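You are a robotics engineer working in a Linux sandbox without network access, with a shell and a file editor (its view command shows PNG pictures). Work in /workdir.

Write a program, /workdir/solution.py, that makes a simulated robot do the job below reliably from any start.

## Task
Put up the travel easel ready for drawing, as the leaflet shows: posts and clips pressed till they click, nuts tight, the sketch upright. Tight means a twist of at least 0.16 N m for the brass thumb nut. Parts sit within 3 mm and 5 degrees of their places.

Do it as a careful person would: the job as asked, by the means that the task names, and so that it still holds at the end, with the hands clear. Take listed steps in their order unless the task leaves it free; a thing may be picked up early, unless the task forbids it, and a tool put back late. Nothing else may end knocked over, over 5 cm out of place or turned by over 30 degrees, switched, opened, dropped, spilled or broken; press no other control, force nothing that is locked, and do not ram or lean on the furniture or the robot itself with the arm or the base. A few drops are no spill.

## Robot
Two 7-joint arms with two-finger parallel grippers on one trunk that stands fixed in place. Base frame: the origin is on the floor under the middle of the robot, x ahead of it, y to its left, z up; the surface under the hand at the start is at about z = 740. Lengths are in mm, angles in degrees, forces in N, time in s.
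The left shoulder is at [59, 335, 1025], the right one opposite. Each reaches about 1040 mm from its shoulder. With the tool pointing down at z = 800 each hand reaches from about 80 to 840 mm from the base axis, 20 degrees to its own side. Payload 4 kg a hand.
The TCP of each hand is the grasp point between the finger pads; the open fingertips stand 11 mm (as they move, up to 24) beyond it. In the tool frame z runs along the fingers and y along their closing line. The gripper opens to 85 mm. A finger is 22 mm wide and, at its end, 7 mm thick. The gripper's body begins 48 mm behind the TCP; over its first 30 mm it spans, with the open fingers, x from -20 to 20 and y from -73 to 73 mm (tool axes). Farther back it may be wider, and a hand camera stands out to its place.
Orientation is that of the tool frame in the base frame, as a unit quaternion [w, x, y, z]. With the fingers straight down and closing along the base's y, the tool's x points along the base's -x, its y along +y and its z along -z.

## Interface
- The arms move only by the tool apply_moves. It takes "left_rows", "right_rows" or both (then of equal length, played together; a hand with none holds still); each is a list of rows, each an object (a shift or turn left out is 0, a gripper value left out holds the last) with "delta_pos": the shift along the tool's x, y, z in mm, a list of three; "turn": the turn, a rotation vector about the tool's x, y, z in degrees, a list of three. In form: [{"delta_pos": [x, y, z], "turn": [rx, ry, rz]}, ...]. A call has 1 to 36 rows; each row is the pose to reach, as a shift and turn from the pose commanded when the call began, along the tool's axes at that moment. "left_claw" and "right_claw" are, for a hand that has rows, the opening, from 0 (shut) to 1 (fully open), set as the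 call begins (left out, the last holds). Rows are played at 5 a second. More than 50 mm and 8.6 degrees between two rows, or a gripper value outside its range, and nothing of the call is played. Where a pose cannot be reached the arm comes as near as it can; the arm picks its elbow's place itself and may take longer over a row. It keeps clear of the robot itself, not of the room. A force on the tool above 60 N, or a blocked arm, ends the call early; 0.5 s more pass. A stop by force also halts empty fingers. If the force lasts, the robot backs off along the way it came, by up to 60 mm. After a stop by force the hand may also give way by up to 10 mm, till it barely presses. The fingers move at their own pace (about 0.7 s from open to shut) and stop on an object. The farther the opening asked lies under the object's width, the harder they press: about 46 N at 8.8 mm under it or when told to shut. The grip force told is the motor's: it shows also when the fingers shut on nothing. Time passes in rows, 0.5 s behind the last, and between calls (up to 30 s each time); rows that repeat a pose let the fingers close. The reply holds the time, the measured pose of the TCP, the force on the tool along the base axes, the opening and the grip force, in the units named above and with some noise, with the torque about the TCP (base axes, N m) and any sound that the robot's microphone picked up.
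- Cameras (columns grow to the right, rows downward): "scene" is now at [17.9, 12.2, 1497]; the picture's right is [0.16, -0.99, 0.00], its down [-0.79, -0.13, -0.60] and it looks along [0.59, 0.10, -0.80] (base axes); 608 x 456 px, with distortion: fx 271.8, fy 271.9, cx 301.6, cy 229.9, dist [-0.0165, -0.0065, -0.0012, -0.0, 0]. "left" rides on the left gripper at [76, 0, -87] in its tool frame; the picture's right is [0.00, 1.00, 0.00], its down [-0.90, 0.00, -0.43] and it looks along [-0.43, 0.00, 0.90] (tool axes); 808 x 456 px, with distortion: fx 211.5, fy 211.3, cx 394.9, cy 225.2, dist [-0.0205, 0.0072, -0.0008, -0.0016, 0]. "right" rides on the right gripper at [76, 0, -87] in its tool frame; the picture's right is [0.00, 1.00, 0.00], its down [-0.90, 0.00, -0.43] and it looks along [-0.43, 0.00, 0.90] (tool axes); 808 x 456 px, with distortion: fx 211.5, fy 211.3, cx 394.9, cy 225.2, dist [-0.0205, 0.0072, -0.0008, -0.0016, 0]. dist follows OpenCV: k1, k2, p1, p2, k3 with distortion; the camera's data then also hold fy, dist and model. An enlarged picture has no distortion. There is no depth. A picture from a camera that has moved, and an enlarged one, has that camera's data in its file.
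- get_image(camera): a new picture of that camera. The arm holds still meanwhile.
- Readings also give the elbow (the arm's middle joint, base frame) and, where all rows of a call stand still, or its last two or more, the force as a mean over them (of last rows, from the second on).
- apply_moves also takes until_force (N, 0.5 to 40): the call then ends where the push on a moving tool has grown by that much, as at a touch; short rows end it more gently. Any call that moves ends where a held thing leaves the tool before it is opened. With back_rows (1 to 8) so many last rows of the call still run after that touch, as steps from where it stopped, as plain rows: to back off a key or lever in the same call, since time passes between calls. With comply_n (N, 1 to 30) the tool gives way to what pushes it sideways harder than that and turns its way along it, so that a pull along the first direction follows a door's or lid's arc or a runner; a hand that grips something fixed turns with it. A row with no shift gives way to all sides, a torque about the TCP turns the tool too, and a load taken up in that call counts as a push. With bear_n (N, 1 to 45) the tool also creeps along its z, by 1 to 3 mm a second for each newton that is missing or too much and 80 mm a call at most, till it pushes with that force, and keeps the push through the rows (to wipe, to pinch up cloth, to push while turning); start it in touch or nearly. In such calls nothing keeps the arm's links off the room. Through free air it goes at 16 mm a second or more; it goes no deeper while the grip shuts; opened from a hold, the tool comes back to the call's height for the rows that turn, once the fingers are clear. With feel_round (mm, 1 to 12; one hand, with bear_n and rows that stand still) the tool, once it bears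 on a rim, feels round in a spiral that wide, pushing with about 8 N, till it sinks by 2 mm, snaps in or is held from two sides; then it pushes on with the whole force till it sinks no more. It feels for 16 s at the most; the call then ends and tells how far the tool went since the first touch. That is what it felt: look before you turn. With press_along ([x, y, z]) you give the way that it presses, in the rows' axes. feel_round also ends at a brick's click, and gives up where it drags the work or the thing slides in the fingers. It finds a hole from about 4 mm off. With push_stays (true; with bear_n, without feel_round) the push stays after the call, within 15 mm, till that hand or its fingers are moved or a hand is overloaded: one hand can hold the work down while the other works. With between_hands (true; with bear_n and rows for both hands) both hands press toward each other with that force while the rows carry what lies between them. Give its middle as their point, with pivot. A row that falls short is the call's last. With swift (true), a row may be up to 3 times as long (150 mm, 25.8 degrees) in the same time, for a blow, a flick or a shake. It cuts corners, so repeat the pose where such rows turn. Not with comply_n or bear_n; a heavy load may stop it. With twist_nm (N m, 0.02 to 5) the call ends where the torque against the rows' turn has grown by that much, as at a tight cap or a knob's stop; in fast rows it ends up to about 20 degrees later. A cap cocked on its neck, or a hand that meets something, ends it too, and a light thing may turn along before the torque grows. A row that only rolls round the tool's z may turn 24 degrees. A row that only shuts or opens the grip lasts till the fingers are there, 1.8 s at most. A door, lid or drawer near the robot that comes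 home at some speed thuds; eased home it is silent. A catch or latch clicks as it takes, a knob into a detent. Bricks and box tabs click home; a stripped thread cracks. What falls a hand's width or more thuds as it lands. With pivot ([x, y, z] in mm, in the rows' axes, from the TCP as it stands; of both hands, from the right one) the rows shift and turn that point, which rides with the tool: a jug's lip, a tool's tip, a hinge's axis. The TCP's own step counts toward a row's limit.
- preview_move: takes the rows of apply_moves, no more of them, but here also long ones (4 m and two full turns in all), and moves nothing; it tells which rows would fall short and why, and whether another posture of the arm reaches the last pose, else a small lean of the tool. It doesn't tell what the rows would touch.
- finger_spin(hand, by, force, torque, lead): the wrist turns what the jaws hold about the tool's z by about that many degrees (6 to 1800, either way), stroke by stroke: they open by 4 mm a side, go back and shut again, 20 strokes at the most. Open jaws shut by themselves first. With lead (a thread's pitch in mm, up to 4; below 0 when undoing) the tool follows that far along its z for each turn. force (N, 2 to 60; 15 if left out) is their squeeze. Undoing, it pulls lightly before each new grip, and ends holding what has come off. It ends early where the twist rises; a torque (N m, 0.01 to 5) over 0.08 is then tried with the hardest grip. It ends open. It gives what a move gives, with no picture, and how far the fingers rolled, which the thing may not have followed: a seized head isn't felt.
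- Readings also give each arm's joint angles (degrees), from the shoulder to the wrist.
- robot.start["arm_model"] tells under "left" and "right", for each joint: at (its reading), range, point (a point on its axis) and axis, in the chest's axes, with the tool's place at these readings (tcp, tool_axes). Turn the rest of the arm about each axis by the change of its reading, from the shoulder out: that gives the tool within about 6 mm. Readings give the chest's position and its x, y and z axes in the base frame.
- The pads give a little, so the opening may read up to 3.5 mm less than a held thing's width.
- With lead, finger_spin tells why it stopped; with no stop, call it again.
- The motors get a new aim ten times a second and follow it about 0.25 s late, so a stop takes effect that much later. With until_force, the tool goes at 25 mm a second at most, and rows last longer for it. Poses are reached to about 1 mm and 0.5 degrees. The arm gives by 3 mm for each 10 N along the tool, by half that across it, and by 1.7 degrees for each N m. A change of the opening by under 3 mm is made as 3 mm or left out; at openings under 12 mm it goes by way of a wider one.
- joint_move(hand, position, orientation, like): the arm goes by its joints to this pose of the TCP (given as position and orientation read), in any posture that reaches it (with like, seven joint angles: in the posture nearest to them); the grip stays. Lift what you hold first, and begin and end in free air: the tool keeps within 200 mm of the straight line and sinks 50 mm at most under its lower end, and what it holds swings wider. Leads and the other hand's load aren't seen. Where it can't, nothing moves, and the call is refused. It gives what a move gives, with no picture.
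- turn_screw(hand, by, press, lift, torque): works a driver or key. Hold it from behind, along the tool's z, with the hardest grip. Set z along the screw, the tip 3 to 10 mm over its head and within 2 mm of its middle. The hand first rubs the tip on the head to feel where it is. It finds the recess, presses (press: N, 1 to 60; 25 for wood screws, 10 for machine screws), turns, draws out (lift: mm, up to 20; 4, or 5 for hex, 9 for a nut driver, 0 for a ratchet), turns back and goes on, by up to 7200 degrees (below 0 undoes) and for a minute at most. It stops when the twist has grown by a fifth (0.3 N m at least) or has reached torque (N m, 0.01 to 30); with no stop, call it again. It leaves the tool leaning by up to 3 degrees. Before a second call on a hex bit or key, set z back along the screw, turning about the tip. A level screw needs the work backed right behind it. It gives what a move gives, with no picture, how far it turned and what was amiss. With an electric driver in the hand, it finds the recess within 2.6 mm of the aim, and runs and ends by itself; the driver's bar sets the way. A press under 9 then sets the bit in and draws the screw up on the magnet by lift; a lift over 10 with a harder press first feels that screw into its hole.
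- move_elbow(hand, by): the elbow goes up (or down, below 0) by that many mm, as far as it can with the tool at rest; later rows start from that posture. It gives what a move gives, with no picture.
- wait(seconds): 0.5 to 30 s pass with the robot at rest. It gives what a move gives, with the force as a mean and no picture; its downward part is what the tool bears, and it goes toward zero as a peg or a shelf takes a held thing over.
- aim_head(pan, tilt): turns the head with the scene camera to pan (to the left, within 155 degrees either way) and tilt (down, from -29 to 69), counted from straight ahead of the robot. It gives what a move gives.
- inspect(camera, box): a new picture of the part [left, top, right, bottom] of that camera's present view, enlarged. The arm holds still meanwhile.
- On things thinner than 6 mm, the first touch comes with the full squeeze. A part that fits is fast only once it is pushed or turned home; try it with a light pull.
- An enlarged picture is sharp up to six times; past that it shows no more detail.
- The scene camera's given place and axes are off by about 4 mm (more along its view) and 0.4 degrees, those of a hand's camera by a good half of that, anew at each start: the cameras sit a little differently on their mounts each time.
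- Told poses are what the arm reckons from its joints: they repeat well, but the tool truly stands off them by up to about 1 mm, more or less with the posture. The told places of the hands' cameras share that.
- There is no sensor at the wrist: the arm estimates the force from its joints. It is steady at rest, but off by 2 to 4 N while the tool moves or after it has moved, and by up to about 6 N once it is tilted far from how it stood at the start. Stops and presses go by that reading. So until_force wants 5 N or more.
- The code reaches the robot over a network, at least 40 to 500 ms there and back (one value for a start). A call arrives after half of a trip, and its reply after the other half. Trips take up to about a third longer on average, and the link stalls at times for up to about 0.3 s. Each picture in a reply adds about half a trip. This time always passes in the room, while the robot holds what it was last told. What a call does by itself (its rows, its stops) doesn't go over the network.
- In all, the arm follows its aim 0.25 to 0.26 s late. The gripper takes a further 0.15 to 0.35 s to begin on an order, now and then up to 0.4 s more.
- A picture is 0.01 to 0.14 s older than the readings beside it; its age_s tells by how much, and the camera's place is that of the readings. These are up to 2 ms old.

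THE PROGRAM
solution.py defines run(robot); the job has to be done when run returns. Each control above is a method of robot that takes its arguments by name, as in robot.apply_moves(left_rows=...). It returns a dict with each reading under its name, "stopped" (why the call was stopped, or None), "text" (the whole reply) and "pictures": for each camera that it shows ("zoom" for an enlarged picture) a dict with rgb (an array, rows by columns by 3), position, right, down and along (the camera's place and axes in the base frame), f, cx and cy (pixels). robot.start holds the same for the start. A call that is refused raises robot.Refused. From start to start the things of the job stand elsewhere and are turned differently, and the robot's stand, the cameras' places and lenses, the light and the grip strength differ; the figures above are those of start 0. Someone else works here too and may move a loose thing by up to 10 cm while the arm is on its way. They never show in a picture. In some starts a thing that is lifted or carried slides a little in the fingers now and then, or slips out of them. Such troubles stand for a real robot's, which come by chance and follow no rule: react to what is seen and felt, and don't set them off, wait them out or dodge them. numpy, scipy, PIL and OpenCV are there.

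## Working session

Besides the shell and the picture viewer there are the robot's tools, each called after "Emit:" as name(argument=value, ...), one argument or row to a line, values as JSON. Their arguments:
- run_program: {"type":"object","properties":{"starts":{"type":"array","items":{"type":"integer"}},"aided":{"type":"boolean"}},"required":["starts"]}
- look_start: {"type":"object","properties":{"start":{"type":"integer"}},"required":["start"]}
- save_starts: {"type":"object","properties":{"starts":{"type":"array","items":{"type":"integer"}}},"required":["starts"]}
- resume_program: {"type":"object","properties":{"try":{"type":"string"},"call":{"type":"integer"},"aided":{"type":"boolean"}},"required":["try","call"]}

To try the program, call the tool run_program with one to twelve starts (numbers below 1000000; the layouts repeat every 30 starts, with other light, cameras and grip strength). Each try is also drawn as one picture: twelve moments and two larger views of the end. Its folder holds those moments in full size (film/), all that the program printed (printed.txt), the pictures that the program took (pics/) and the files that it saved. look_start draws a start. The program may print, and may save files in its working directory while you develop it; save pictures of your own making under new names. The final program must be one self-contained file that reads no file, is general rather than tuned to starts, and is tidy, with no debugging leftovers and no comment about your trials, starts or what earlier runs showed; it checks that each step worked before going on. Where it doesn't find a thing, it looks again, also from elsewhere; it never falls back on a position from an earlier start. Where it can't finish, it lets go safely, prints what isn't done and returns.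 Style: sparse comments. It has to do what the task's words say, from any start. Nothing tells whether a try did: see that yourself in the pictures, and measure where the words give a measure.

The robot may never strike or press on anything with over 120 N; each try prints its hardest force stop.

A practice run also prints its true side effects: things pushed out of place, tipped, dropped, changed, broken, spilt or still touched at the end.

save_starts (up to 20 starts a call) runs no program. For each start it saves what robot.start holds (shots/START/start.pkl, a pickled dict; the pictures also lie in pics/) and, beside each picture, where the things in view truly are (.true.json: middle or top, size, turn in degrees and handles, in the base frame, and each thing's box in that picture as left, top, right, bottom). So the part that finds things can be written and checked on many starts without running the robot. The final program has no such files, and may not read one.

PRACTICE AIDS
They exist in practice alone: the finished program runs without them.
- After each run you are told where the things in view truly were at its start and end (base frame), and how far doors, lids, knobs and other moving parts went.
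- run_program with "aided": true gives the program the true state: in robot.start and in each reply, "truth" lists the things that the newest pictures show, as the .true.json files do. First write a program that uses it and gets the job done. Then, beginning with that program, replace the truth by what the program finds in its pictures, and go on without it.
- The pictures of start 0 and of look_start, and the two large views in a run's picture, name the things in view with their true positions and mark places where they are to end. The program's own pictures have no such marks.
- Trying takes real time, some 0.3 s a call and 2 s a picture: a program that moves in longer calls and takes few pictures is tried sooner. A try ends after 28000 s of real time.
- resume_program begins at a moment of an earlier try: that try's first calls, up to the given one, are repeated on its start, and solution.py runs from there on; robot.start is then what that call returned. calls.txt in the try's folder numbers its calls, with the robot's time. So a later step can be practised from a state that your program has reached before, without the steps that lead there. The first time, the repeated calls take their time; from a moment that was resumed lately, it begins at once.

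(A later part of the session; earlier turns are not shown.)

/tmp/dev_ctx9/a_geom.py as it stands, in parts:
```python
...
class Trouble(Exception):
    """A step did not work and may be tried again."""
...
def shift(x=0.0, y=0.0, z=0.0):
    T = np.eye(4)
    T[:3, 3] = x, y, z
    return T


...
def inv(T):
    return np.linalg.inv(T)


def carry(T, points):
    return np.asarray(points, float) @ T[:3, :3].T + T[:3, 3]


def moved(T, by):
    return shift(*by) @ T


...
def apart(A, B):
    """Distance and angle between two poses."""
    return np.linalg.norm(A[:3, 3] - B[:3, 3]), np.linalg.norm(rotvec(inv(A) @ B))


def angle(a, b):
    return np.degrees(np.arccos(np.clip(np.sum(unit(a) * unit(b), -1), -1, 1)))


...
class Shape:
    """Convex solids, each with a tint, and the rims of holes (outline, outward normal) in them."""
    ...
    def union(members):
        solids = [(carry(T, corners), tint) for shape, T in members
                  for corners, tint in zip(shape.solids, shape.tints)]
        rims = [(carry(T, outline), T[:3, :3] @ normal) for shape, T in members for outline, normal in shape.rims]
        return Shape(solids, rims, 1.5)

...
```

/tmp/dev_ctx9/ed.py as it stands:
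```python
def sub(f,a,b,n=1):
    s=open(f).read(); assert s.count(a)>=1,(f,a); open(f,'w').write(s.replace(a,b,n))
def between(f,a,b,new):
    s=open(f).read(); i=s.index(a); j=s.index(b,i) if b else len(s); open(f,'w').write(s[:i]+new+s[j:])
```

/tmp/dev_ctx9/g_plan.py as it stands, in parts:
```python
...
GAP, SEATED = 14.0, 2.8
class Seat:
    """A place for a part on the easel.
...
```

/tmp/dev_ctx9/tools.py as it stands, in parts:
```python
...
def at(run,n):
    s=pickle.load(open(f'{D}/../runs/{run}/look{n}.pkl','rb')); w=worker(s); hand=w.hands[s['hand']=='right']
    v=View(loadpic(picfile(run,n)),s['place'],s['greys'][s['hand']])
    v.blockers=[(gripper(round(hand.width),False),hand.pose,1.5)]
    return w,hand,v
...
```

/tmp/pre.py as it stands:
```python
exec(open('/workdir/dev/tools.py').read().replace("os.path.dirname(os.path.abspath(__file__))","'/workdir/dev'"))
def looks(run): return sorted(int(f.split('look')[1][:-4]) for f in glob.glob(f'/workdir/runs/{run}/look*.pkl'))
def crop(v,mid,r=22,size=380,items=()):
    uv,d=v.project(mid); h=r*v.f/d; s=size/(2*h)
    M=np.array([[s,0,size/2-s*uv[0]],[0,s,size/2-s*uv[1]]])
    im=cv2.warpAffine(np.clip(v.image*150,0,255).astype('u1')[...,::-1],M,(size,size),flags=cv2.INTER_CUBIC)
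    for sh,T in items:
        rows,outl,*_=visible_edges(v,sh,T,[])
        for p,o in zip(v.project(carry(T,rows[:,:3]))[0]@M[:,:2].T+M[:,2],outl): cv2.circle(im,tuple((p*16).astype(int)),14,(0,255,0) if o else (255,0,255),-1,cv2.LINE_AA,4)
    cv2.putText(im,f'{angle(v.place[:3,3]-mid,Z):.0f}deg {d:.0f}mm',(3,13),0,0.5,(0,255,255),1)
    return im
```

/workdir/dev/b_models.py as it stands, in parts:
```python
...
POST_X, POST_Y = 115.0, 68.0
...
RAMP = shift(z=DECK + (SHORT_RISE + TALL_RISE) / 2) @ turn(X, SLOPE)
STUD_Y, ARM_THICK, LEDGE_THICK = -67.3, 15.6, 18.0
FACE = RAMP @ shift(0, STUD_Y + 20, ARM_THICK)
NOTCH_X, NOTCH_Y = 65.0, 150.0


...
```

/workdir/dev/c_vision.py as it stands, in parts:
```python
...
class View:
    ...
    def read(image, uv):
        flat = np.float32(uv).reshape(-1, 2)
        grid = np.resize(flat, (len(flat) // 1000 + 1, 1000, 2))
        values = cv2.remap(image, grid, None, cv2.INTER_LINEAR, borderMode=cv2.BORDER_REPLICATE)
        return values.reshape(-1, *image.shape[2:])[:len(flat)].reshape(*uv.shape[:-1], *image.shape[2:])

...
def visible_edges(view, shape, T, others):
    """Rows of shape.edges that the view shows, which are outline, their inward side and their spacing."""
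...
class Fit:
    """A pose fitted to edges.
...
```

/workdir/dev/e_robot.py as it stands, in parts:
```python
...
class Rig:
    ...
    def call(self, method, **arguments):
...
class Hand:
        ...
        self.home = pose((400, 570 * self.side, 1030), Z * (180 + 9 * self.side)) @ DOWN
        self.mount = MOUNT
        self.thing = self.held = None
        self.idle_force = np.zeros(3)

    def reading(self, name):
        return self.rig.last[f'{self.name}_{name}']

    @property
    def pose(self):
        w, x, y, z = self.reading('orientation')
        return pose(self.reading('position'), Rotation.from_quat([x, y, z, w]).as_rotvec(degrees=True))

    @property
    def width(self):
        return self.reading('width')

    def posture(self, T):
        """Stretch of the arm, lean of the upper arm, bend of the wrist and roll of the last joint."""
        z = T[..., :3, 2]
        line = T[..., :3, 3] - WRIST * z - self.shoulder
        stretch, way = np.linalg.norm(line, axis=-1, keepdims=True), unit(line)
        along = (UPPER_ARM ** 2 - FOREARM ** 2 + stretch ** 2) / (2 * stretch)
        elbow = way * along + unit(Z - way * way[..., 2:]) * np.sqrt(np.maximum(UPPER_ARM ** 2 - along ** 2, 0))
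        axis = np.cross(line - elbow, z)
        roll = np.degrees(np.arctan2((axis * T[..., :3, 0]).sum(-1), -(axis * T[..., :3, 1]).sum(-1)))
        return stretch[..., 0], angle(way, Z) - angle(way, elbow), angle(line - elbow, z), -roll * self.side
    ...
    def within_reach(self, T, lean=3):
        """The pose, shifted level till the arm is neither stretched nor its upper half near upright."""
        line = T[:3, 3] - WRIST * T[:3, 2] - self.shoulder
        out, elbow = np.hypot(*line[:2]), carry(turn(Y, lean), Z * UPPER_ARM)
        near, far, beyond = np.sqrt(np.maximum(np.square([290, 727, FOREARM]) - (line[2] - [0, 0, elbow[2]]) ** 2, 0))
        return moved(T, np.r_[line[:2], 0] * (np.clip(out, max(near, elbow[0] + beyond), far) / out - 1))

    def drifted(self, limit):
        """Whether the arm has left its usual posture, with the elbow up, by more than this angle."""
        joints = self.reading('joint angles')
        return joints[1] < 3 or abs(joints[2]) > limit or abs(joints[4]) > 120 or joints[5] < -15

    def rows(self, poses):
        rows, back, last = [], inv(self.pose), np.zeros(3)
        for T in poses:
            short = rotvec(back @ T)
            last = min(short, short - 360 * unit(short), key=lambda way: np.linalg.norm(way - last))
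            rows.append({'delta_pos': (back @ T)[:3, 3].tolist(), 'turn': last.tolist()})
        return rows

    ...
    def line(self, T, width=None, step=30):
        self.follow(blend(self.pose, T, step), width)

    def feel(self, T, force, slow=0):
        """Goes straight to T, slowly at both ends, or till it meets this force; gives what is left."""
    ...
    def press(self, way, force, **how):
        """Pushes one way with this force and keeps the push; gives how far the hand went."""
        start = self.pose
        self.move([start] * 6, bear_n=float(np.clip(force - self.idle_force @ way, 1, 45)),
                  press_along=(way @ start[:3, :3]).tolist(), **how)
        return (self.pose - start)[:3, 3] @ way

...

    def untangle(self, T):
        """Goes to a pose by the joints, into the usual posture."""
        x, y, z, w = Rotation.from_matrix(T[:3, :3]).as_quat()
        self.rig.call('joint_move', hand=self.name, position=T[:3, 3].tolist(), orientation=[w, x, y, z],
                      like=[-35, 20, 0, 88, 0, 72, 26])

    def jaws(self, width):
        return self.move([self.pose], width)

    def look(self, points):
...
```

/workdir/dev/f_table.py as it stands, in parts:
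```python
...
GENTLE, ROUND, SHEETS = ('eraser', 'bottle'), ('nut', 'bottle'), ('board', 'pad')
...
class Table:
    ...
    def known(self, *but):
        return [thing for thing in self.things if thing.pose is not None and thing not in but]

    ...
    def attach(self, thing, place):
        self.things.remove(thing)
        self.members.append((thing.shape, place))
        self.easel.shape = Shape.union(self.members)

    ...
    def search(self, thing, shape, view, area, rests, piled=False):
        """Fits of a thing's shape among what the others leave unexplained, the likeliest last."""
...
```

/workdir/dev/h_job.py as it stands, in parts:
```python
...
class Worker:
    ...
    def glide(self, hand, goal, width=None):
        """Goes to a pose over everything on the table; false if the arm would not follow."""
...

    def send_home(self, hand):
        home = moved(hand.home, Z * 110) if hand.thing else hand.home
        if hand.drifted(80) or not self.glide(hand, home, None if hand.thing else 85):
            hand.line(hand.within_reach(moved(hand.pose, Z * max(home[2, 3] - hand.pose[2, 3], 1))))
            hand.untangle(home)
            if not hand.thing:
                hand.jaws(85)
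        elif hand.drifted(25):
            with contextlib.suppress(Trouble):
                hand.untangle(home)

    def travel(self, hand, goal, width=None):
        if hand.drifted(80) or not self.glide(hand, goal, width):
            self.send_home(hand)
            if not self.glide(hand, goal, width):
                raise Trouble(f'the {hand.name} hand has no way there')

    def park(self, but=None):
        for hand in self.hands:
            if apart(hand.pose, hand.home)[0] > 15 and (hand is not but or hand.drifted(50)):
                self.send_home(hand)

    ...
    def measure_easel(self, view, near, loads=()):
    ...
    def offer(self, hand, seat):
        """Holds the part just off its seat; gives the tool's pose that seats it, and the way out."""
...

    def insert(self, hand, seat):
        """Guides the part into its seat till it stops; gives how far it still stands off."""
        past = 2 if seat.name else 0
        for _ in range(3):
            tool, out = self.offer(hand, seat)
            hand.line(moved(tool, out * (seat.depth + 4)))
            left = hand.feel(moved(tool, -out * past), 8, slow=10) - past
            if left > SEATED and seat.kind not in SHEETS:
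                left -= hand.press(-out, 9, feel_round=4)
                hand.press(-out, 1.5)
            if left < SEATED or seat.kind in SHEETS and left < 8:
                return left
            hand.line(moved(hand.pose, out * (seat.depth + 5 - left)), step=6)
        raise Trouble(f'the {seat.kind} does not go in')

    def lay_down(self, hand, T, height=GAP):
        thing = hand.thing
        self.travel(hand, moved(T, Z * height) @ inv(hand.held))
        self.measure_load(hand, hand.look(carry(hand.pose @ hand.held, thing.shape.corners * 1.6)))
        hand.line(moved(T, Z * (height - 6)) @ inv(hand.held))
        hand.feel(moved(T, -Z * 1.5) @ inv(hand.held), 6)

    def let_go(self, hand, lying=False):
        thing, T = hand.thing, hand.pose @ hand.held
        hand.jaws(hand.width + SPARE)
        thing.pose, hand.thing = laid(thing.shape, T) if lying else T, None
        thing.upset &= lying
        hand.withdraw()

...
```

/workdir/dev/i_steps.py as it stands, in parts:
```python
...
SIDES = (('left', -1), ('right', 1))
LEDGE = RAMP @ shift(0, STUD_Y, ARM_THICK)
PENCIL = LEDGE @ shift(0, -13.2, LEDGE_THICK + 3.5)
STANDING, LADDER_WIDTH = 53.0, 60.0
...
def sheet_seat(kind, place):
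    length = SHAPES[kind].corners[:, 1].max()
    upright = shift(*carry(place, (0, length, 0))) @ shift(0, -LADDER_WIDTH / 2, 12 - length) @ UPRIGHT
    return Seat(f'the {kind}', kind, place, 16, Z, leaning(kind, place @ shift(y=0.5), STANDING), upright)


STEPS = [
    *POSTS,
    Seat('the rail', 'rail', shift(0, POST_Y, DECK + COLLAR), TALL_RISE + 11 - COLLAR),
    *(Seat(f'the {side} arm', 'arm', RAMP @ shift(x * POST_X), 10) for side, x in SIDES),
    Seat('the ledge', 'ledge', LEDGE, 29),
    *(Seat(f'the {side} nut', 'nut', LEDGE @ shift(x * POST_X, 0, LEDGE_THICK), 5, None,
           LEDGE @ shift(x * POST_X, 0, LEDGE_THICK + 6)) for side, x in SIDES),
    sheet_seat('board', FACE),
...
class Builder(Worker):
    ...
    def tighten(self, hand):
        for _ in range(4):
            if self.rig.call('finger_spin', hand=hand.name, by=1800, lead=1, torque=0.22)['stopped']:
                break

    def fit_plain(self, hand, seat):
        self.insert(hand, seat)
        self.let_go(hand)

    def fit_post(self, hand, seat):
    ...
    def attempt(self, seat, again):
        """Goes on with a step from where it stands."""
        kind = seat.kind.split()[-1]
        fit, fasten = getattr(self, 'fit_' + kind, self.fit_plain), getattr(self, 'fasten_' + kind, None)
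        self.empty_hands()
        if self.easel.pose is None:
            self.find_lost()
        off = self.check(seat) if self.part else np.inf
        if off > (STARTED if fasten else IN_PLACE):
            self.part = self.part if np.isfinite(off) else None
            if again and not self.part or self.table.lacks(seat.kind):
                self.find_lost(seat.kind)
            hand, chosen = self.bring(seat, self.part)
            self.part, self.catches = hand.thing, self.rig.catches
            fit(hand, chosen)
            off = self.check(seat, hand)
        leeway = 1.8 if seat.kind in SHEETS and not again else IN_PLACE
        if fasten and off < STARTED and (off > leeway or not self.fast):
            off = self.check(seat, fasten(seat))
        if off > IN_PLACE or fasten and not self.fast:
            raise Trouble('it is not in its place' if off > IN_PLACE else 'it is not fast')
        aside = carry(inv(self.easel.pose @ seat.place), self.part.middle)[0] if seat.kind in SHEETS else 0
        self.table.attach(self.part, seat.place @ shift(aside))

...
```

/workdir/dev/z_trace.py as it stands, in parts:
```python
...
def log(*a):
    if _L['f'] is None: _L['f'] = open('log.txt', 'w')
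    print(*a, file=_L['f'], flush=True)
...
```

```bash
cd /workdir/runs; grep -h "check the ledge off" 02[0-58]*/log.txt | sed 's/.*off//' | paste - - - | cut -c1-200
```

```text
 1.3 [ 0.1 -1.2  0.8  0.2  0.4  0.1] 0.96 1.0	 1.2 [ 0.  -1.2  0.   0.2  0.3  0.1] 0.99 0.58	 1.3 [ 0.3 -1.3  0.5  0.   0.3  0.1] 0.99 0.99
 0.8 [-0.9 -0.4  0.4 -0.1 -0.1 -0. ] 1.0 0.98	 1.4 [ 0.4 -1.1  1.1  0.4  0.3  0. ] 0.96 0.86	 1.4 [ 0.3 -1.   1.2  0.3  0.1  0.1] 0.95 1.0
 1.2 [-0.4 -0.9  1.   0.2 -0.1 -0. ] 0.93 0.91	 1.5 [-0.7 -1.2  0.5  0.3  0.4  0. ] 0.95 1.0	 1.1 [ 0.2 -1.   0.3  0.1  0.2  0. ] 0.99 1.0
 1.4 [-1.1 -0.8  0.4  0.3 -0.1  0.1] 0.71 1.0	 1.1 [ 0.1 -1.   0.6  0.2  0.3  0. ] 0.98 0.98	 0.8 [-0.6 -0.6  0.3 -0.2  0.1 -0. ] 0.98 1.0
 1.3 [ 0.5 -1.2  0.3  0.1  0.1  0.1] 0.98 1.0	 1.0 [ 0.5 -0.9  0.8  0.3  0.   0. ] 0.95 1.0	 1.1 [ 0.4 -1.   0.5  0.3  0.1  0. ] 0.92 0.76
 1.4 [-0.6 -1.2  0.6  0.4  0.3  0. ] 0.9 0.83	 1.2 [ 0.3 -1.2  0.3  0.3  0.3  0.1] 0.98 0.99	 0.9 [ 0.1 -0.8 -0.2  0.3  0.1 -0. ] 0.98 1.0
 inf [0.1 0.3 0.2 0.1 0.2 0. ] 0.1 0.56	 1.1 [ 0.3 -1.   0.6  0.4 -0.  -0. ] 0.97 0.99	 1.5 [-0.3 -1.4  0.6  0.3  0.  -0.1] 0.96 1.0
 1.5 [ 0.4 -1.4 -0.3  0.2  0.2  0.1] 0.96 1.0	 1.3 [-0.  -1.3  0.   0.1  0.3  0.1] 0.96 0.95	 1.4 [ 0.4 -1.1  0.6  0.2 -0.1  0.1] 0.94 0.98
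 0.8 [-0.4 -0.8 -0.4  0.1 -0.  -0. ] 0.95 0.99	 2.4 [-0.1 -1.5  3.1  0.5 -1.5 -0.2] 0.92 0.69	 1.1 [-0.6 -1.   0.4  0.1 -0.2  0. ] 0.96 0.9
 1.4 [-0.1 -1.4  0.3  0.2  0.1  0. ] 0.98 1.0	 0.9 [-0.5 -0.7  0.2  0.2  0.2 -0. ] 0.89 0.86	 1.0 [ 0.  -0.9  0.5  0.3  0.2  0. ] 0.96 1.0
 1.2 [ 0.1 -1.1  0.8  0.3  0.2  0. ] 0.86 0.99	 0.7 [-0.8 -0.4  0.4 -0.2 -0.1 -0. ] 0.98 0.99	 1.4 [-0.5 -1.1  0.6  0.2  0.5  0.1] 0.98 0.99
 1.2 [ 0.4 -1.2 -0.1  0.2  0.1  0.1] 0.89 1.0	 1.0 [ 0.5 -0.9  0.4  0.3  0.3  0. ] 0.98 0.86	 1.6 [ 1.2 -1.3  0.2  0.1  0.4  0.2] 0.97 1.0
 0.9 [ 0.8 -0.7  0.2  0.3  0.1  0. ] 0.89 0.48	 1.1 [ 0.8 -0.9  0.2  0.1  0.1  0.1] 0.98 0.33	 1.3 [ 0.6 -1.1 -0.1  0.2  0.2  0. ] 0.93 1.0
```

```bash
cd /workdir/dev; rm -rf /tmp/dev_ctx10; cp -r /workdir/dev /tmp/dev_ctx10; python3 - <<'EOF'
from ed import *
sub('b_models.py',"""STUD_Y, ARM_THICK, LEDGE_THICK = -67.3, 15.6, 18.0
FACE = RAMP @ shift(0, STUD_Y + 20, ARM_THICK)""","""STUD_Y, ARM_THICK, LEDGE_THICK = -67.3, 15.6, 18.0
STUDS = RAMP @ shift(0, STUD_Y, ARM_THICK)
LEDGE = STUDS @ shift(y=-1)  # it slides down the slope by the play of its holes
FACE = LEDGE @ shift(y=20)""")
sub('i_steps.py',"LEDGE = RAMP @ shift(0, STUD_Y, ARM_THICK)\n","")
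sub('i_steps.py',"""    Seat('the ledge', 'ledge', LEDGE, 29),
    *(Seat(f'the {side} nut', 'nut', LEDGE @ shift(x * POST_X, 0, LEDGE_THICK), 5, None,
           LEDGE @ shift(x * POST_X, 0, LEDGE_THICK + 6)) for side, x in SIDES),""","""    Seat('the ledge', 'ledge', LEDGE, 29, None, STUDS),
    *(Seat(f'the {side} nut', 'nut', STUDS @ shift(x * POST_X, 0, LEDGE_THICK), 5, None,
           STUDS @ shift(x * POST_X, 0, LEDGE_THICK + 6)) for side, x in SIDES),""")
sub('i_steps.py',"place @ shift(y=0.5), STANDING","place @ shift(y=0.9), STANDING")
sub('i_steps.py',"""        self.insert(hand, seat)
        self.tighten(hand)
        self.let_go(hand)""","""        \"\"\"Sets the nut on its stud, and turns it at once if it sits true in the hand.\"\"\"
        self.insert(hand, seat)
        if angle(hand.held[:3, 2], -Z) < 2 and np.hypot(*hand.held[:2, 3]) < 1:
            self.tighten(hand)
        self.let_go(hand)""")
sub('i_steps.py',"""        aside = carry(inv(self.easel.pose @ seat.place), self.part.middle)[0] if seat.kind in SHEETS else 0
        self.table.attach(self.part, seat.place @ shift(aside))""","""        aside = carry(inv(self.easel.pose @ seat.place), self.part.middle)[0]
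        self.table.attach(self.part, seat.place @ shift(aside if seat.kind in (*SHEETS, 'ledge') else 0))""")
between('h_job.py',"    def insert(self","    def lay_down",'''    def insert(self, hand, seat):
        """Guides the part into its seat. It never feels round on a stud's tip, which would tip the arms."""
        past = 2 if seat.name else 0
        for nudge in (0 * X, Y, -Y, X, -X):
            tool, out = self.offer(hand, seat)
            tool = moved(tool, (self.easel.pose @ seat.place)[:3, :3] @ nudge * 1.2)
            hand.line(moved(tool, out * (seat.depth + 4)))
            left = hand.feel(moved(tool, -out * past), 8, slow=10) - past
            on_stud = seat.kind in ('ledge', 'nut') and left > seat.depth - 4
            if left > SEATED and not on_stud and seat.kind not in SHEETS:
                left -= hand.press(-out, 9, feel_round=4)
                hand.press(-out, 1.5)
            if left < (8 if seat.kind in SHEETS else SEATED):
                return
            hand.line(moved(hand.pose, out * (seat.depth + 5 - left)), step=6)
        raise Trouble(f'the {seat.kind} does not go in')

''')
between('h_job.py',"    def send_home","    def park",'''    def send_home(self, hand):
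        home, width = (moved(hand.home, Z * 110), None) if hand.thing else (hand.home, 85)
        if hand.flipped or not self.glide(hand, home, width):
            hand.line(hand.within_reach(moved(hand.pose, Z * max(home[2, 3] - hand.pose[2, 3], 1))), width)
            if not (hand.untangle(home) or self.glide(hand, home)):
                raise Trouble(f'the {hand.name} hand has no way back')
        if hand.drifted(25):
            hand.untangle(home)

    def travel(self, hand, goal, width=None):
        if not self.glide(hand, goal, width):
            self.send_home(hand)
            if not self.glide(hand, goal, width):
                raise Trouble(f'the {hand.name} hand has no way there')

''')
between('e_robot.py',"    def drifted","    def rows",'''    @property
    def flipped(self):
        """Whether the shoulder or the wrist is bent the other way than usual."""
        joints = self.reading('joint angles')
        return joints[1] < 3 or abs(joints[4]) > 120 or joints[5] < -15

    def drifted(self, limit):
        """Whether the arm has left its usual posture, with the elbow up, by more than this angle."""
        return self.flipped or abs(self.reading('joint angles')[2]) > limit

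''')
between('e_robot.py',"    def untangle","    def jaws",'''    def untangle(self, T):
        """Goes to a pose by the joints, into the usual posture; false if there is no such way."""
        x, y, z, w = Rotation.from_matrix(T[:3, :3]).as_quat()
        with contextlib.suppress(Trouble):
            self.rig.call('joint_move', hand=self.name, position=T[:3, 3].tolist(), orientation=[w, x, y, z],
                          like=[-35, 20, 0, 88, 0, 72, 26])
        return apart(self.pose, T)[0] < 15

''')
EOF
cat > /tmp/stray.py <<'EOF'
exec(open('/tmp/pre.py').read())
import re,sys
names=['base']+[s.name for s in STEPS]
for run in sys.argv[1:]:
    L=open(f'/workdir/runs/{run}/log.txt').read().splitlines(); n=0; todo=[]; LK=looks(run)
    st=[(int(l.split()[2]),int(re.search(r'call (\d+)',l)[1])) for l in L if l.startswith('=== step')]
    out=[]
    for k,n in st:
        if k not in (8,9,10): continue
        n=max(x for x in LK if x<=n)
        w,hand,v=at(run,n); M=w.table.members
        if len(M)>8: M[8]=(M[8][0],M[8][1]@shift(y=-1)); w.easel.shape=Shape.union(M)
        seat=STEPS[k-1]; th=min([t for t in w.table.known() if t.kind==seat.kind],key=lambda t:apart(t.pose,w.easel.pose@seat.place)[0])
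        try: w.measure_easel(v,th.middle)
        except Trouble: out.append('lost'); continue
        E=w.easel.pose; s=''
        for j in (6,7):
            others=[(sh,E@T) for i,(sh,T) in enumerate(M) if i!=j]+w.table.others(w.easel)
            rows,_,_,sp=visible_edges(v,M[j][0],E@M[j][1],[(a,b,0.6) for a,b in others])
            f=Fit(M[j][0],E@M[j][1],v,others,(2,2,2,1.5,1.5,1.5))
            if len(rows)*sp>30: s+=f' {"LR"[j-6]}{len(rows)*sp:.0f}:{f.support:.2f}/{f.tint:.2f}/{np.abs(f.change[:3]).max():.1f}/{np.abs(f.change[3:]).max():.1f}'
        if k>8:
            home=E@seat.place; f=Fit(th.shape,home,v,w.table.others(th),(2,2,2,1.5,1.5,1.5),home@shift(*th.shape.middle)); s+=f' nut{np.round(f.change[:3],1)}'
        out.append(s)
    print(run[9:],' |'.join(out))
EOF
python3 /tmp/stray.py $(cd ../runs; ls -d 02[58]_*)
```

```text
22  L173:0.95/0.84/0.5/0.4 R356:0.96/0.97/0.7/0.2 | L229:1.00/0.99/1.3/0.3 nut[-0.3 -0.2  1.1] | R257:0.97/1.00/1.0/0.3 nut[-0.   0.1 -0.2]
23  L414:0.98/0.81/0.6/0.1 | L233:1.00/0.98/1.1/0.5 nut[-0.6 -0.1  1.6] | R293:1.00/0.72/1.0/0.4 nut[-0.3  0.1  0.1]
26  L280:1.00/0.94/0.4/0.0 R138:0.92/0.85/0.6/0.2 | L253:1.00/0.97/0.9/0.3 nut[ 0.1 -0.  -0.2] | R212:0.97/0.97/1.1/0.3 nut[-0.   0.1 -0.3]
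28  L413:0.95/0.95/0.3/0.5 R124:0.95/0.86/0.5/0.2 | L254:0.97/0.99/1.1/0.3 nut[ 0.1 -0.2  1.7] | R56:0.75/1.00/0.1/0.1 nut[-0.3  0.3  1. ]
29  L121:1.00/0.90/0.4/0.3 R282:0.85/0.62/0.5/0.3 | L107:1.00/0.98/0.6/0.6 nut[-0.3  0.1  0.9] | R55:1.00/1.00/0.3/0.3 nut[-0.2  0.5  1.8]
37  L130:1.00/0.78/0.7/0.4 R410:0.96/0.96/0.5/0.2 | L56:1.00/0.99/0.1/0.2 nut[-0.3  0.4  0.8] | R242:1.00/1.00/1.2/0.4 nut[ 0.  -0.1  1.3]
57  L109:1.00/0.88/1.0/0.5 R416:0.92/0.95/0.2/0.2 | L46:1.00/0.99/0.0/0.1 nut[-0.3  0.2  0.7] | R59:1.00/0.99/0.5/0.4 nut[-0.4  0.1  0.3]
85 
115  L286:0.97/0.97/0.3/0.6 R131:0.91/0.89/0.7/0.1 | L161:0.57/0.99/0.4/1.0 nut[-2.4 -0.3  1.5]
120  L157:0.97/0.87/1.0/0.4 R418:0.99/0.98/0.4/0.3
121  L140:0.90/0.91/0.6/0.3 R282:0.91/0.96/0.4/0.1 | L146:0.55/1.00/2.5/0.9 nut[-0.9  0.1  1. ] | R427:0.99/1.00/0.7/0.3 nut[0.2 0.3 1.1]
122  L162:0.99/0.77/0.9/0.7 R414:0.99/0.96/0.4/0.3 | L324:1.00/0.32/0.3/0.6 R211:0.98/0.62/0.5/0.1 nut[0.1 0.  0.3] | L227:1.00/0.76/0.6/0.3 R359:0.97/0.27/0.5/0.3 nut[-0.1  0.1  1. ]
123  L103:1.00/0.96/0.7/0.2 R299:0.97/0.96/0.6/1.7 | L158:1.00/1.00/1.0/1.5 nut[-0.   0.2  0.8] | R212:0.95/1.00/0.7/0.3 nut[-0.2  0.1 -0.6]
124  L133:1.00/0.71/0.4/0.1 R409:0.88/0.24/0.5/0.3 | L337:1.00/0.99/0.6/0.4 R197:0.99/0.94/0.7/0.0 nut[ 0.1  0.  -0.4] | R118:0.15/0.57/0.5/0.5 nut[ 1.2  0.1 -0.6]
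125  L131:1.00/0.48/0.7/0.3 R410:0.87/0.22/0.4/0.4 | L178:1.00/0.15/0.2/0.3 R74:0.91/0.76/0.7/0.6 nut[-0.1  0.   0.1] | R282:0.23/0.55/0.8/0.2 nut[ 2.8 -0.4 -0.9]
126  L130:0.93/0.90/0.4/0.4 R284:1.00/0.97/0.5/0.3 | L131:0.85/1.00/0.8/0.2 nut[-0.2  0.   0.4] | R428:0.98/1.00/0.8/0.1 nut[0.1 0.1 1.1]
```

```bash
cd /workdir/dev; cat > /tmp/stray2.py <<'EOF'
exec(open('/tmp/pre.py').read())
import re,sys
for run in sys.argv[1:]:
    L=open(f'/workdir/runs/{run}/log.txt').read().splitlines(); n=0; todo=[]; LK=looks(run)
    st=[(int(l.split()[2]),int(re.search(r'call (\d+)',l)[1])) for l in L if l.startswith('=== step')]
    if st[-1][0]<16: continue
    st.append((17,9999))
    out=[]
    for k,n in st:
        if k<13: continue
        n=max(x for x in LK if x<=n)
        w,hand,v=at(run,n); M=w.table.members
        for j in (8,11,12,13,14):
            if j<len(M): M[j]=(M[j][0],M[j][1]@shift(y=-1))
        w.easel.shape=Shape.union(M)
        seat=STEPS[k-1]; th=min([t for t in w.table.known() if t.kind==seat.kind],key=lambda t:apart(t.pose,w.easel.pose@seat.place)[0])
        try: w.measure_easel(v,th.middle)
        except Trouble: out.append('lost'); continue
        E=w.easel.pose; s=''
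        for j in (11,12):
            others=[(sh,E@T) for i,(sh,T) in enumerate(M) if i!=j]+w.table.others(w.easel)
            rows,_,_,sp=visible_edges(v,M[j][0],E@M[j][1],[(a,b,0.6) for a,b in others])
            f=Fit(M[j][0],E@M[j][1],v,others,(1,1,1,.5,.5,.5))
            if len(rows)*sp>60: s+=f' {"BP"[j-11]}{len(rows)*sp:.0f}:{f.support:.2f}/{np.abs(f.change[:3]).max():.1f}'
        out.append(s)
    print(run[9:],' |'.join(out))
EOF
python3 /tmp/stray2.py $(cd ../runs; ls -d 02[58]_*)
```

```text
22  B274:0.95/0.2 P122:0.84/0.2 | B276:0.96/0.4 P120:1.00/0.7 | | | P112:0.76/0.2
23  B284:0.98/0.9 P128:0.91/1.4 | B402:0.91/0.2 P92:0.96/1.0 | | | P106:0.83/0.3
26  B286:0.93/0.7 P122:0.91/0.3 | B290:0.97/0.8 P120:1.00/0.2 | | B62:1.00/0.4 | P112:1.00/0.6
28  B294:0.96/1.0 P130:0.94/0.1 | B312:0.99/0.3 P128:1.00/0.1 | | | P106:0.75/0.3
29  B262:0.92/0.2 P130:0.91/0.1 | B298:0.96/0.3 P124:1.00/0.8 | B68:1.00/0.0 | | P112:1.00/0.0
37  B284:0.94/1.1 P128:0.97/0.1 | B300:0.97/0.1 P122:1.00/0.8 | B80:1.00/0.5 | | P110:1.00/0.2
57  B274:0.95/0.4 P122:0.87/0.1 | B280:0.91/0.3 P120:1.00/0.2 | | | P118:0.98/0.9
122  B410:0.90/0.1 P188:1.00/1.7 | B380:0.90/0.5 P184:1.00/0.0 | | | P106:1.00/0.6
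123  B416:0.97/0.3 P192:0.94/0.1 | B400:0.94/0.1 P182:1.00/0.7 | | B164:0.46/0.6 | P76:0.54/0.7
125  B386:0.90/0.6 P172:0.97/0.2 | B378:0.91/0.3 P166:1.00/0.1 | | |lost
126  B382:0.90/0.1 P170:0.84/0.1 | B396:0.96/0.5 P184:1.00/0.1 | | B74:1.00/0.1 | P112:0.65/0.0
```

```bash
cd /workdir; ls; ls dev; wc -l dev/[a-j]_*.py; ls -d tries/* runs/* 2>/dev/null | tail -20
```

```text
dev
pics
runs
shots
solution.py
start0
a_geom.py
b_models.py
build.py
c_vision.py
checks.py
clips.py
d_search.py
dry.py
dry30.py
e_robot.py
ed.py
f_table.py
g_plan.py
h_job.py
i_steps.py
k1.py
lab.py
lg.sh
lg2.sh
m1.py
m2.py
m3.py
m4.py
m5.py
m6.py
margin.py
mc.py
metro.py
mont.py
ortho.py
p1.py
p2.py
p3.py
plib.py
probe_lib.py
s1.py
sabotage.py
slips.py
t1.py
t2.py
t3.py
t4.py
t5.py
t6.py
t7.py
t8.py
t9.py
tools.py
truth.py
z_trace.py
   240 dev/a_geom.py
   240 dev/b_models.py
   250 dev/c_vision.py
    78 dev/d_search.py
   195 dev/e_robot.py
   264 dev/f_table.py
   154 dev/g_plan.py
   330 dev/h_job.py
   261 dev/i_steps.py
  2012 total
runs/025_start29
runs/025_start37
runs/025_start57
runs/025_start85
runs/026_start31
runs/026_start32
runs/026_start33
runs/026_start34
runs/027_start31
runs/027_start32
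runs/027_start33
runs/027_start34
runs/028_start115
runs/028_start120
runs/028_start121
runs/028_start122
runs/028_start123
runs/028_start124
runs/028_start125
runs/028_start126
```

```bash
cd /workdir/dev; cat i_steps.py
```

```text
# ---------------------------------------------------------------- the leaflet's steps

SIDES = (('left', -1), ('right', 1))
PENCIL = LEDGE @ shift(0, -13.2, LEDGE_THICK + 3.5)
STANDING, LADDER_WIDTH = 53.0, 60.0
STARTED, IN_PLACE = 14.0, 2.7


def leaning(kind, place, slant):
    """A sheet that stands against the ledge, raised by slant from its place."""
    return place @ shift(y=SHAPES[kind].corners[:, 2].max() * np.sin(np.radians(slant))) @ turn(X, slant)


def sheet_seat(kind, place):
    length = SHAPES[kind].corners[:, 1].max()
    upright = shift(*carry(place, (0, length, 0))) @ shift(0, -LADDER_WIDTH / 2, 12 - length) @ UPRIGHT
    return Seat(f'the {kind}', kind, place, 16, Z, leaning(kind, place @ shift(y=0.9), STANDING), upright)


STEPS = [
    *POSTS,
    Seat('the rail', 'rail', shift(0, POST_Y, DECK + COLLAR), TALL_RISE + 11 - COLLAR),
    *(Seat(f'the {side} arm', 'arm', RAMP @ shift(x * POST_X), 10) for side, x in SIDES),
    Seat('the ledge', 'ledge', LEDGE, 29, None, STUDS),
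    *(Seat(f'the {side} nut', 'nut', STUDS @ shift(x * POST_X, 0, LEDGE_THICK), 5, None,
           STUDS @ shift(x * POST_X, 0, LEDGE_THICK + 6)) for side, x in SIDES),
    sheet_seat('board', FACE),
    sheet_seat('pad', FACE @ shift(z=6)),
    *(Seat(f'the {side} clip', 'clip', FACE @ shift(x * NOTCH_X, NOTCH_Y, 7.7), 24, FACE[:3, 1],
           FACE @ shift(x * NOTCH_X, NOTCH_Y + 9.5, 7.7)) for side, x in SIDES),
    Seat('the eraser', 'eraser', shift(177, -15, DECK - 12), 12),
    Seat('the bottle', 'bottle', shift(177, -66, DECK - 14), 14),
    Seat('the pencil', 'pencil', PENCIL, 0, Z, shift(*PENCIL[:3, 3] + 9 * Z)),
]


def prods(face, depth, leans):
    """Poses of the shut fingers whose side, depth from their tips, lies on a face; its y leads inward."""
    return np.array([face @ turn(Y, side) @ turn(X, lean) @ shift(y=-11) @ turn(Z, yaw) @ DOWN
                     @ shift(z=depth - fingertip(0))
                     for side, lean, yaw in itertools.product((0, -15, 15, -30, 30), leans, (-90, 90))])


class Builder(Worker):
    """Fits the parts to the easel. A fit_ method lets the part go in its seat, a fasten_ one makes it fast."""

    catches = 0

    @property
    def fast(self):
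        return self.part.kind in SHEETS or self.rig.catches > self.catches

    def press_home(self, hand, way, forces):
        """Pushes harder and harder till the part clicks or something gives way."""
        for force in forces:
            if self.fast or hand.press(way, force) > 9 and force > forces[0]:
                break
        hand.press(way, 1.5)

    def tighten(self, hand):
        for _ in range(4):
            if self.rig.call('finger_spin', hand=hand.name, by=1800, lead=1, torque=0.22)['stopped']:
                break

    def fit_plain(self, hand, seat):
        self.insert(hand, seat)
        self.let_go(hand)

    def fit_post(self, hand, seat):
        self.insert(hand, seat)
        self.press_home(hand, -Z, (17, 24, 30))
        self.let_go(hand)

    def fasten_post(self, seat):
        """Presses on the post's peg with the shut fingers."""
        home = self.easel.pose @ seat.place
        peg = shift(*carry(home, max(self.part.shape.corners, key=lambda corner: corner[2])))
        hand, T = self.reach_for([peg @ yaw @ turn(Y, lean) @ DOWN @ shift(z=-fingertip(0))
                                  for yaw in yaws(12) for lean in (0, -12, 12)], 0, 1)
        hand.line(moved(T, 15 * Z), 0)
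        hand.feel(moved(T, -3 * Z), 7)
        self.press_home(hand, -Z, (25, 35, 45))
        hand.withdraw()
        hand.jaws(85)
        return hand

    def fit_nut(self, hand, seat):
        """Sets the nut on its stud, and turns it at once if it sits true in the hand."""
        self.insert(hand, seat)
        if angle(hand.held[:3, 2], -Z) < 2 and np.hypot(*hand.held[:2, 3]) < 1:
            self.tighten(hand)
        self.let_go(hand)

    def fasten_nut(self, seat):
        """Grips the nut where it stands on its stud and turns it on."""
        holds, home = GRIPS['nut'], self.easel.pose @ seat.place
        width = round(holds.widths[0] + SPARE)
        nut = home @ shift(z=np.clip(carry(inv(home), self.part.pose[:3, 3])[2], 0, 7))
        hand, T = self.reach_for(nut @ holds.poses[(holds.leans == 0) & ~holds.makeshift], width, 1.5)
        hand.line(T @ shift(z=-25), width)
        hand.feel(T, 9)
        self.tighten(hand)
        hand.withdraw()
        return hand

    def fit_sheet(self, hand, seat):
        """Stands the sheet against the ledge and lowers it as it leans on the rear finger."""
        self.insert(hand, seat)
        E, length = self.easel.pose, hand.thing.shape.corners[:, 1].max()
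        start = inv(E) @ hand.pose
        rear = int(start[1, 1] < 0)
        finger = gripper(round(LADDER_WIDTH)).solids[1 - rear]
        tops = [carry(leaning(seat.kind, seat.place, slant), (0, length, 0)) for slant in np.linspace(STANDING, 0, 19)]
        tops += [tops[-1] + Y * back for back in (2, 4)]
        overlap = tops[0][2] - carry(start, finger)[:, 2].min()
        upright, poses = swing(start[:3, 1] * (1 - 2 * rear), Y), []
        for k, top in enumerate(tops[3:], 1):
            T = shift(*start[:3, 3]) @ pose(rotvec=upright * min(k / 6, 1)) @ shift(*-start[:3, 3]) @ start
            T = moved(T, Z * (top[2] - np.interp(k, (0, 8), (overlap, 13)) - carry(T, finger)[:, 2].min()))
            T = moved(T, Y * (LADDER_WIDTH * (rear - 0.5) + carry(inv(T), top)[1]) / T[1, 1])
            if seat.kind == 'pad':
                T = moved(T, Z * max(1.5 - carry(inv(seat.place) @ T, finger)[:, 2].min(), 0) / FACE[2, 2])
            poses.append(E @ T)
        hand.jaws(22)
        hand.thing.pose, hand.thing = E @ seat.place, None
        hand.follow(poses, LADDER_WIDTH)
        hand.withdraw()

    def fasten_sheet(self, seat):
        """Nudges the sheet into its place with the shut fingers."""
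        home, shape = self.easel.pose @ seat.place, self.part.shape
        off = carry(inv(home), self.part.middle) - shape.middle
        right, top, thick = shape.corners.max(0)
        way, x, y = (X * np.sign(off[0]), right, 0.4 * top) if abs(off[0]) > off[1] else (Y, 0, top)
        edge = home @ shift(x * way[0], y, thick - 2 + max(off[2], 0)) @ turn(Z, heading(way) + 90)
        back = home[:3, :3] @ way * (off @ way + 6)
        hand, T = self.reach_for(prods(moved(edge, back), 5, (0,))[:6], 0, 0.5)
        hand.line(T @ shift(z=-25), 0)
        hand.feel(T, 8)
        hand.feel(moved(hand.pose, -back), 9)
        hand.line(moved(hand.pose, unit(back) * 4))
        hand.withdraw()
        hand.jaws(85)
        return hand

    fit_board = fit_pad = fit_sheet
    fasten_board = fasten_pad = fasten_sheet

    def fit_clip(self, hand, seat):
        """Slides the clip on far enough for it to hold by itself."""
        for _ in range(3):
            tool, out = self.offer(hand, seat)
            hand.line(moved(tool, out * (seat.depth - 4)))
            if hand.feel(tool, 8, slow=10) > 2:
                hand.feel(tool, 8, slow=10)
            if (hand.pose - self.aim(hand, seat))[:3, 3] @ out < SEATED:
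                return self.let_go(hand)
            hand.line(moved(hand.pose, out * seat.depth), step=6)
        raise Trouble('the clip does not go on')

    def fasten_clip(self, seat):
        """One hand pushes on the clip's spine while the other stands against the ledge below it."""
        E, x = self.easel.pose, seat.place[0, 3]
        out = E[:3, :3] @ seat.out
        spine = E @ FACE @ shift(x, NOTCH_Y + 1.6, 5.5) @ turn(Z, 180)
        pushes = list(self.choices(prods(spine @ shift(y=-12), 5, (0, 15, 30)), 0, 1))
        stands = list(self.choices(prods(E @ LEDGE @ shift(x, -23.5, 25), 16, (0, -12, -25)), 0, 0))
        pairs = [(a + b + 3 * ramp(gap(gripper(0), A, carry(B, gripper(0).skin(20)[:, :3])), 40, 15), first, A, second, B)
                 for (a, first, A), (b, second, B) in itertools.product(pushes, stands) if first is not second]
        if not pairs:
            raise Trouble('the hands cannot both reach the easel')
        _, pusher, push, holder, stand = min(pairs, key=lambda pair: pair[0])
        self.park(but=pusher)
        self.travel(pusher, moved(push, out * 6) @ shift(z=-35), 0)
        self.travel(holder, moved(stand, -out * 6) @ shift(z=-35), 0)
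        holder.line(moved(stand, -out * 6), step=10)
        holder.line(moved(stand, out * 2.5))
        pusher.line(moved(push, out * 6), step=10)
        pusher.feel(moved(push, -out * 14), 7)
        self.press_home(pusher, -out, (14, 22, 30, 38, 45))
        for hand, away in ((pusher, out), (holder, -out)):
            hand.line(moved(hand.pose, away * 8))
            hand.withdraw()
        self.park(but=pusher)
        pusher.jaws(85)
        return pusher

    def fit_pencil(self, hand, seat):
        tool, out = self.offer(hand, seat)
        hand.feel(tool, 7)
        self.let_go(hand)

    def check(self, seat, hand=None):
        """Looks at the part in its seat; gives how far it is off, in mm or in steps of 1.6 degrees."""
        thing = self.part
        thing.pose = self.easel.pose @ seat.place
        hand = hand or self.hover(thing.middle, 180 + thing.shape.radius)
        view = hand.look(thing.corners(max(30, 90 - thing.shape.radius)))
        self.measure_easel(view, thing.middle)
        home, others = self.easel.pose @ seat.place, self.table.others(thing)
        axes, give = home @ shift(*thing.shape.middle), (2, 2, 2, 1.5, 1.5, 1.5)
        fit = Fit(thing.shape, home, view, others, give, axes)
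        if not fit.good or fit.support < 0.85 and thing.kind in (*SHEETS, 'clip'):
            fit = wide_fit(thing.shape, home, view, others, give, (9, 13, 7, 0, 0, 6), axes)
        if not fit.good or fit.support < PLAIN.get(thing.kind, 0):
            thing.pose = None
            return np.inf
        thing.pose = fit.pose
        off, ray = carry(fit.pose, thing.shape.middle) - axes[:3, 3], unit(axes[:3, 3] - view.place[:3, 3])
        return max(np.linalg.norm(off - 0.5 * ray * (off @ ray)), apart(home, fit.pose)[1] / 1.6)

    def attempt(self, seat, again):
        """Goes on with a step from where it stands."""
        kind = seat.kind.split()[-1]
        fit, fasten = getattr(self, 'fit_' + kind, self.fit_plain), getattr(self, 'fasten_' + kind, None)
        self.empty_hands()
        if self.easel.pose is None:
            self.find_lost()
        off = self.check(seat) if self.part else np.inf
        if off > (STARTED if fasten else IN_PLACE):
            self.part = self.part if np.isfinite(off) else None
            if again and not self.part or self.table.lacks(seat.kind):
                self.find_lost(seat.kind)
            hand, chosen = self.bring(seat, self.part)
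            self.part, self.catches = hand.thing, self.rig.catches
            fit(hand, chosen)
            off = self.check(seat, hand)
        leeway = 1.8 if seat.kind in SHEETS and not again else IN_PLACE
        if fasten and off < STARTED and (off > leeway or not self.fast):
            off = self.check(seat, fasten(seat))
        if off > IN_PLACE or fasten and not self.fast:
            raise Trouble('it is not in its place' if off > IN_PLACE else 'it is not fast')
        aside = carry(inv(self.easel.pose @ seat.place), self.part.middle)[0]
        self.table.attach(self.part, seat.place @ shift(aside if seat.kind in (*SHEETS, 'ledge') else 0))

    def put(self, seat):
        """Does one step of the leaflet; false if it could not be done."""
        self.part, self.failed, self.table.blanks = None, [], []
        for again in range(8):
            self.tried = None
            try:
                self.attempt(seat, again)
                return True
            except Exception as trouble:
                print(f'{seat.name}: {trouble}')
                self.failed += [self.tried] if self.tried else []
        return False


def run(robot):
    builder = Builder(robot)
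        builder.take_stock()
    done = list(itertools.takewhile(builder.put, STEPS))
    for tidy in (builder.empty_hands, builder.park):
            tidy()
    missing = ', '.join(seat.name for seat in STEPS[len(done):])
    print(f'Not done: {missing}.' if missing else 'The easel is ready.')
```

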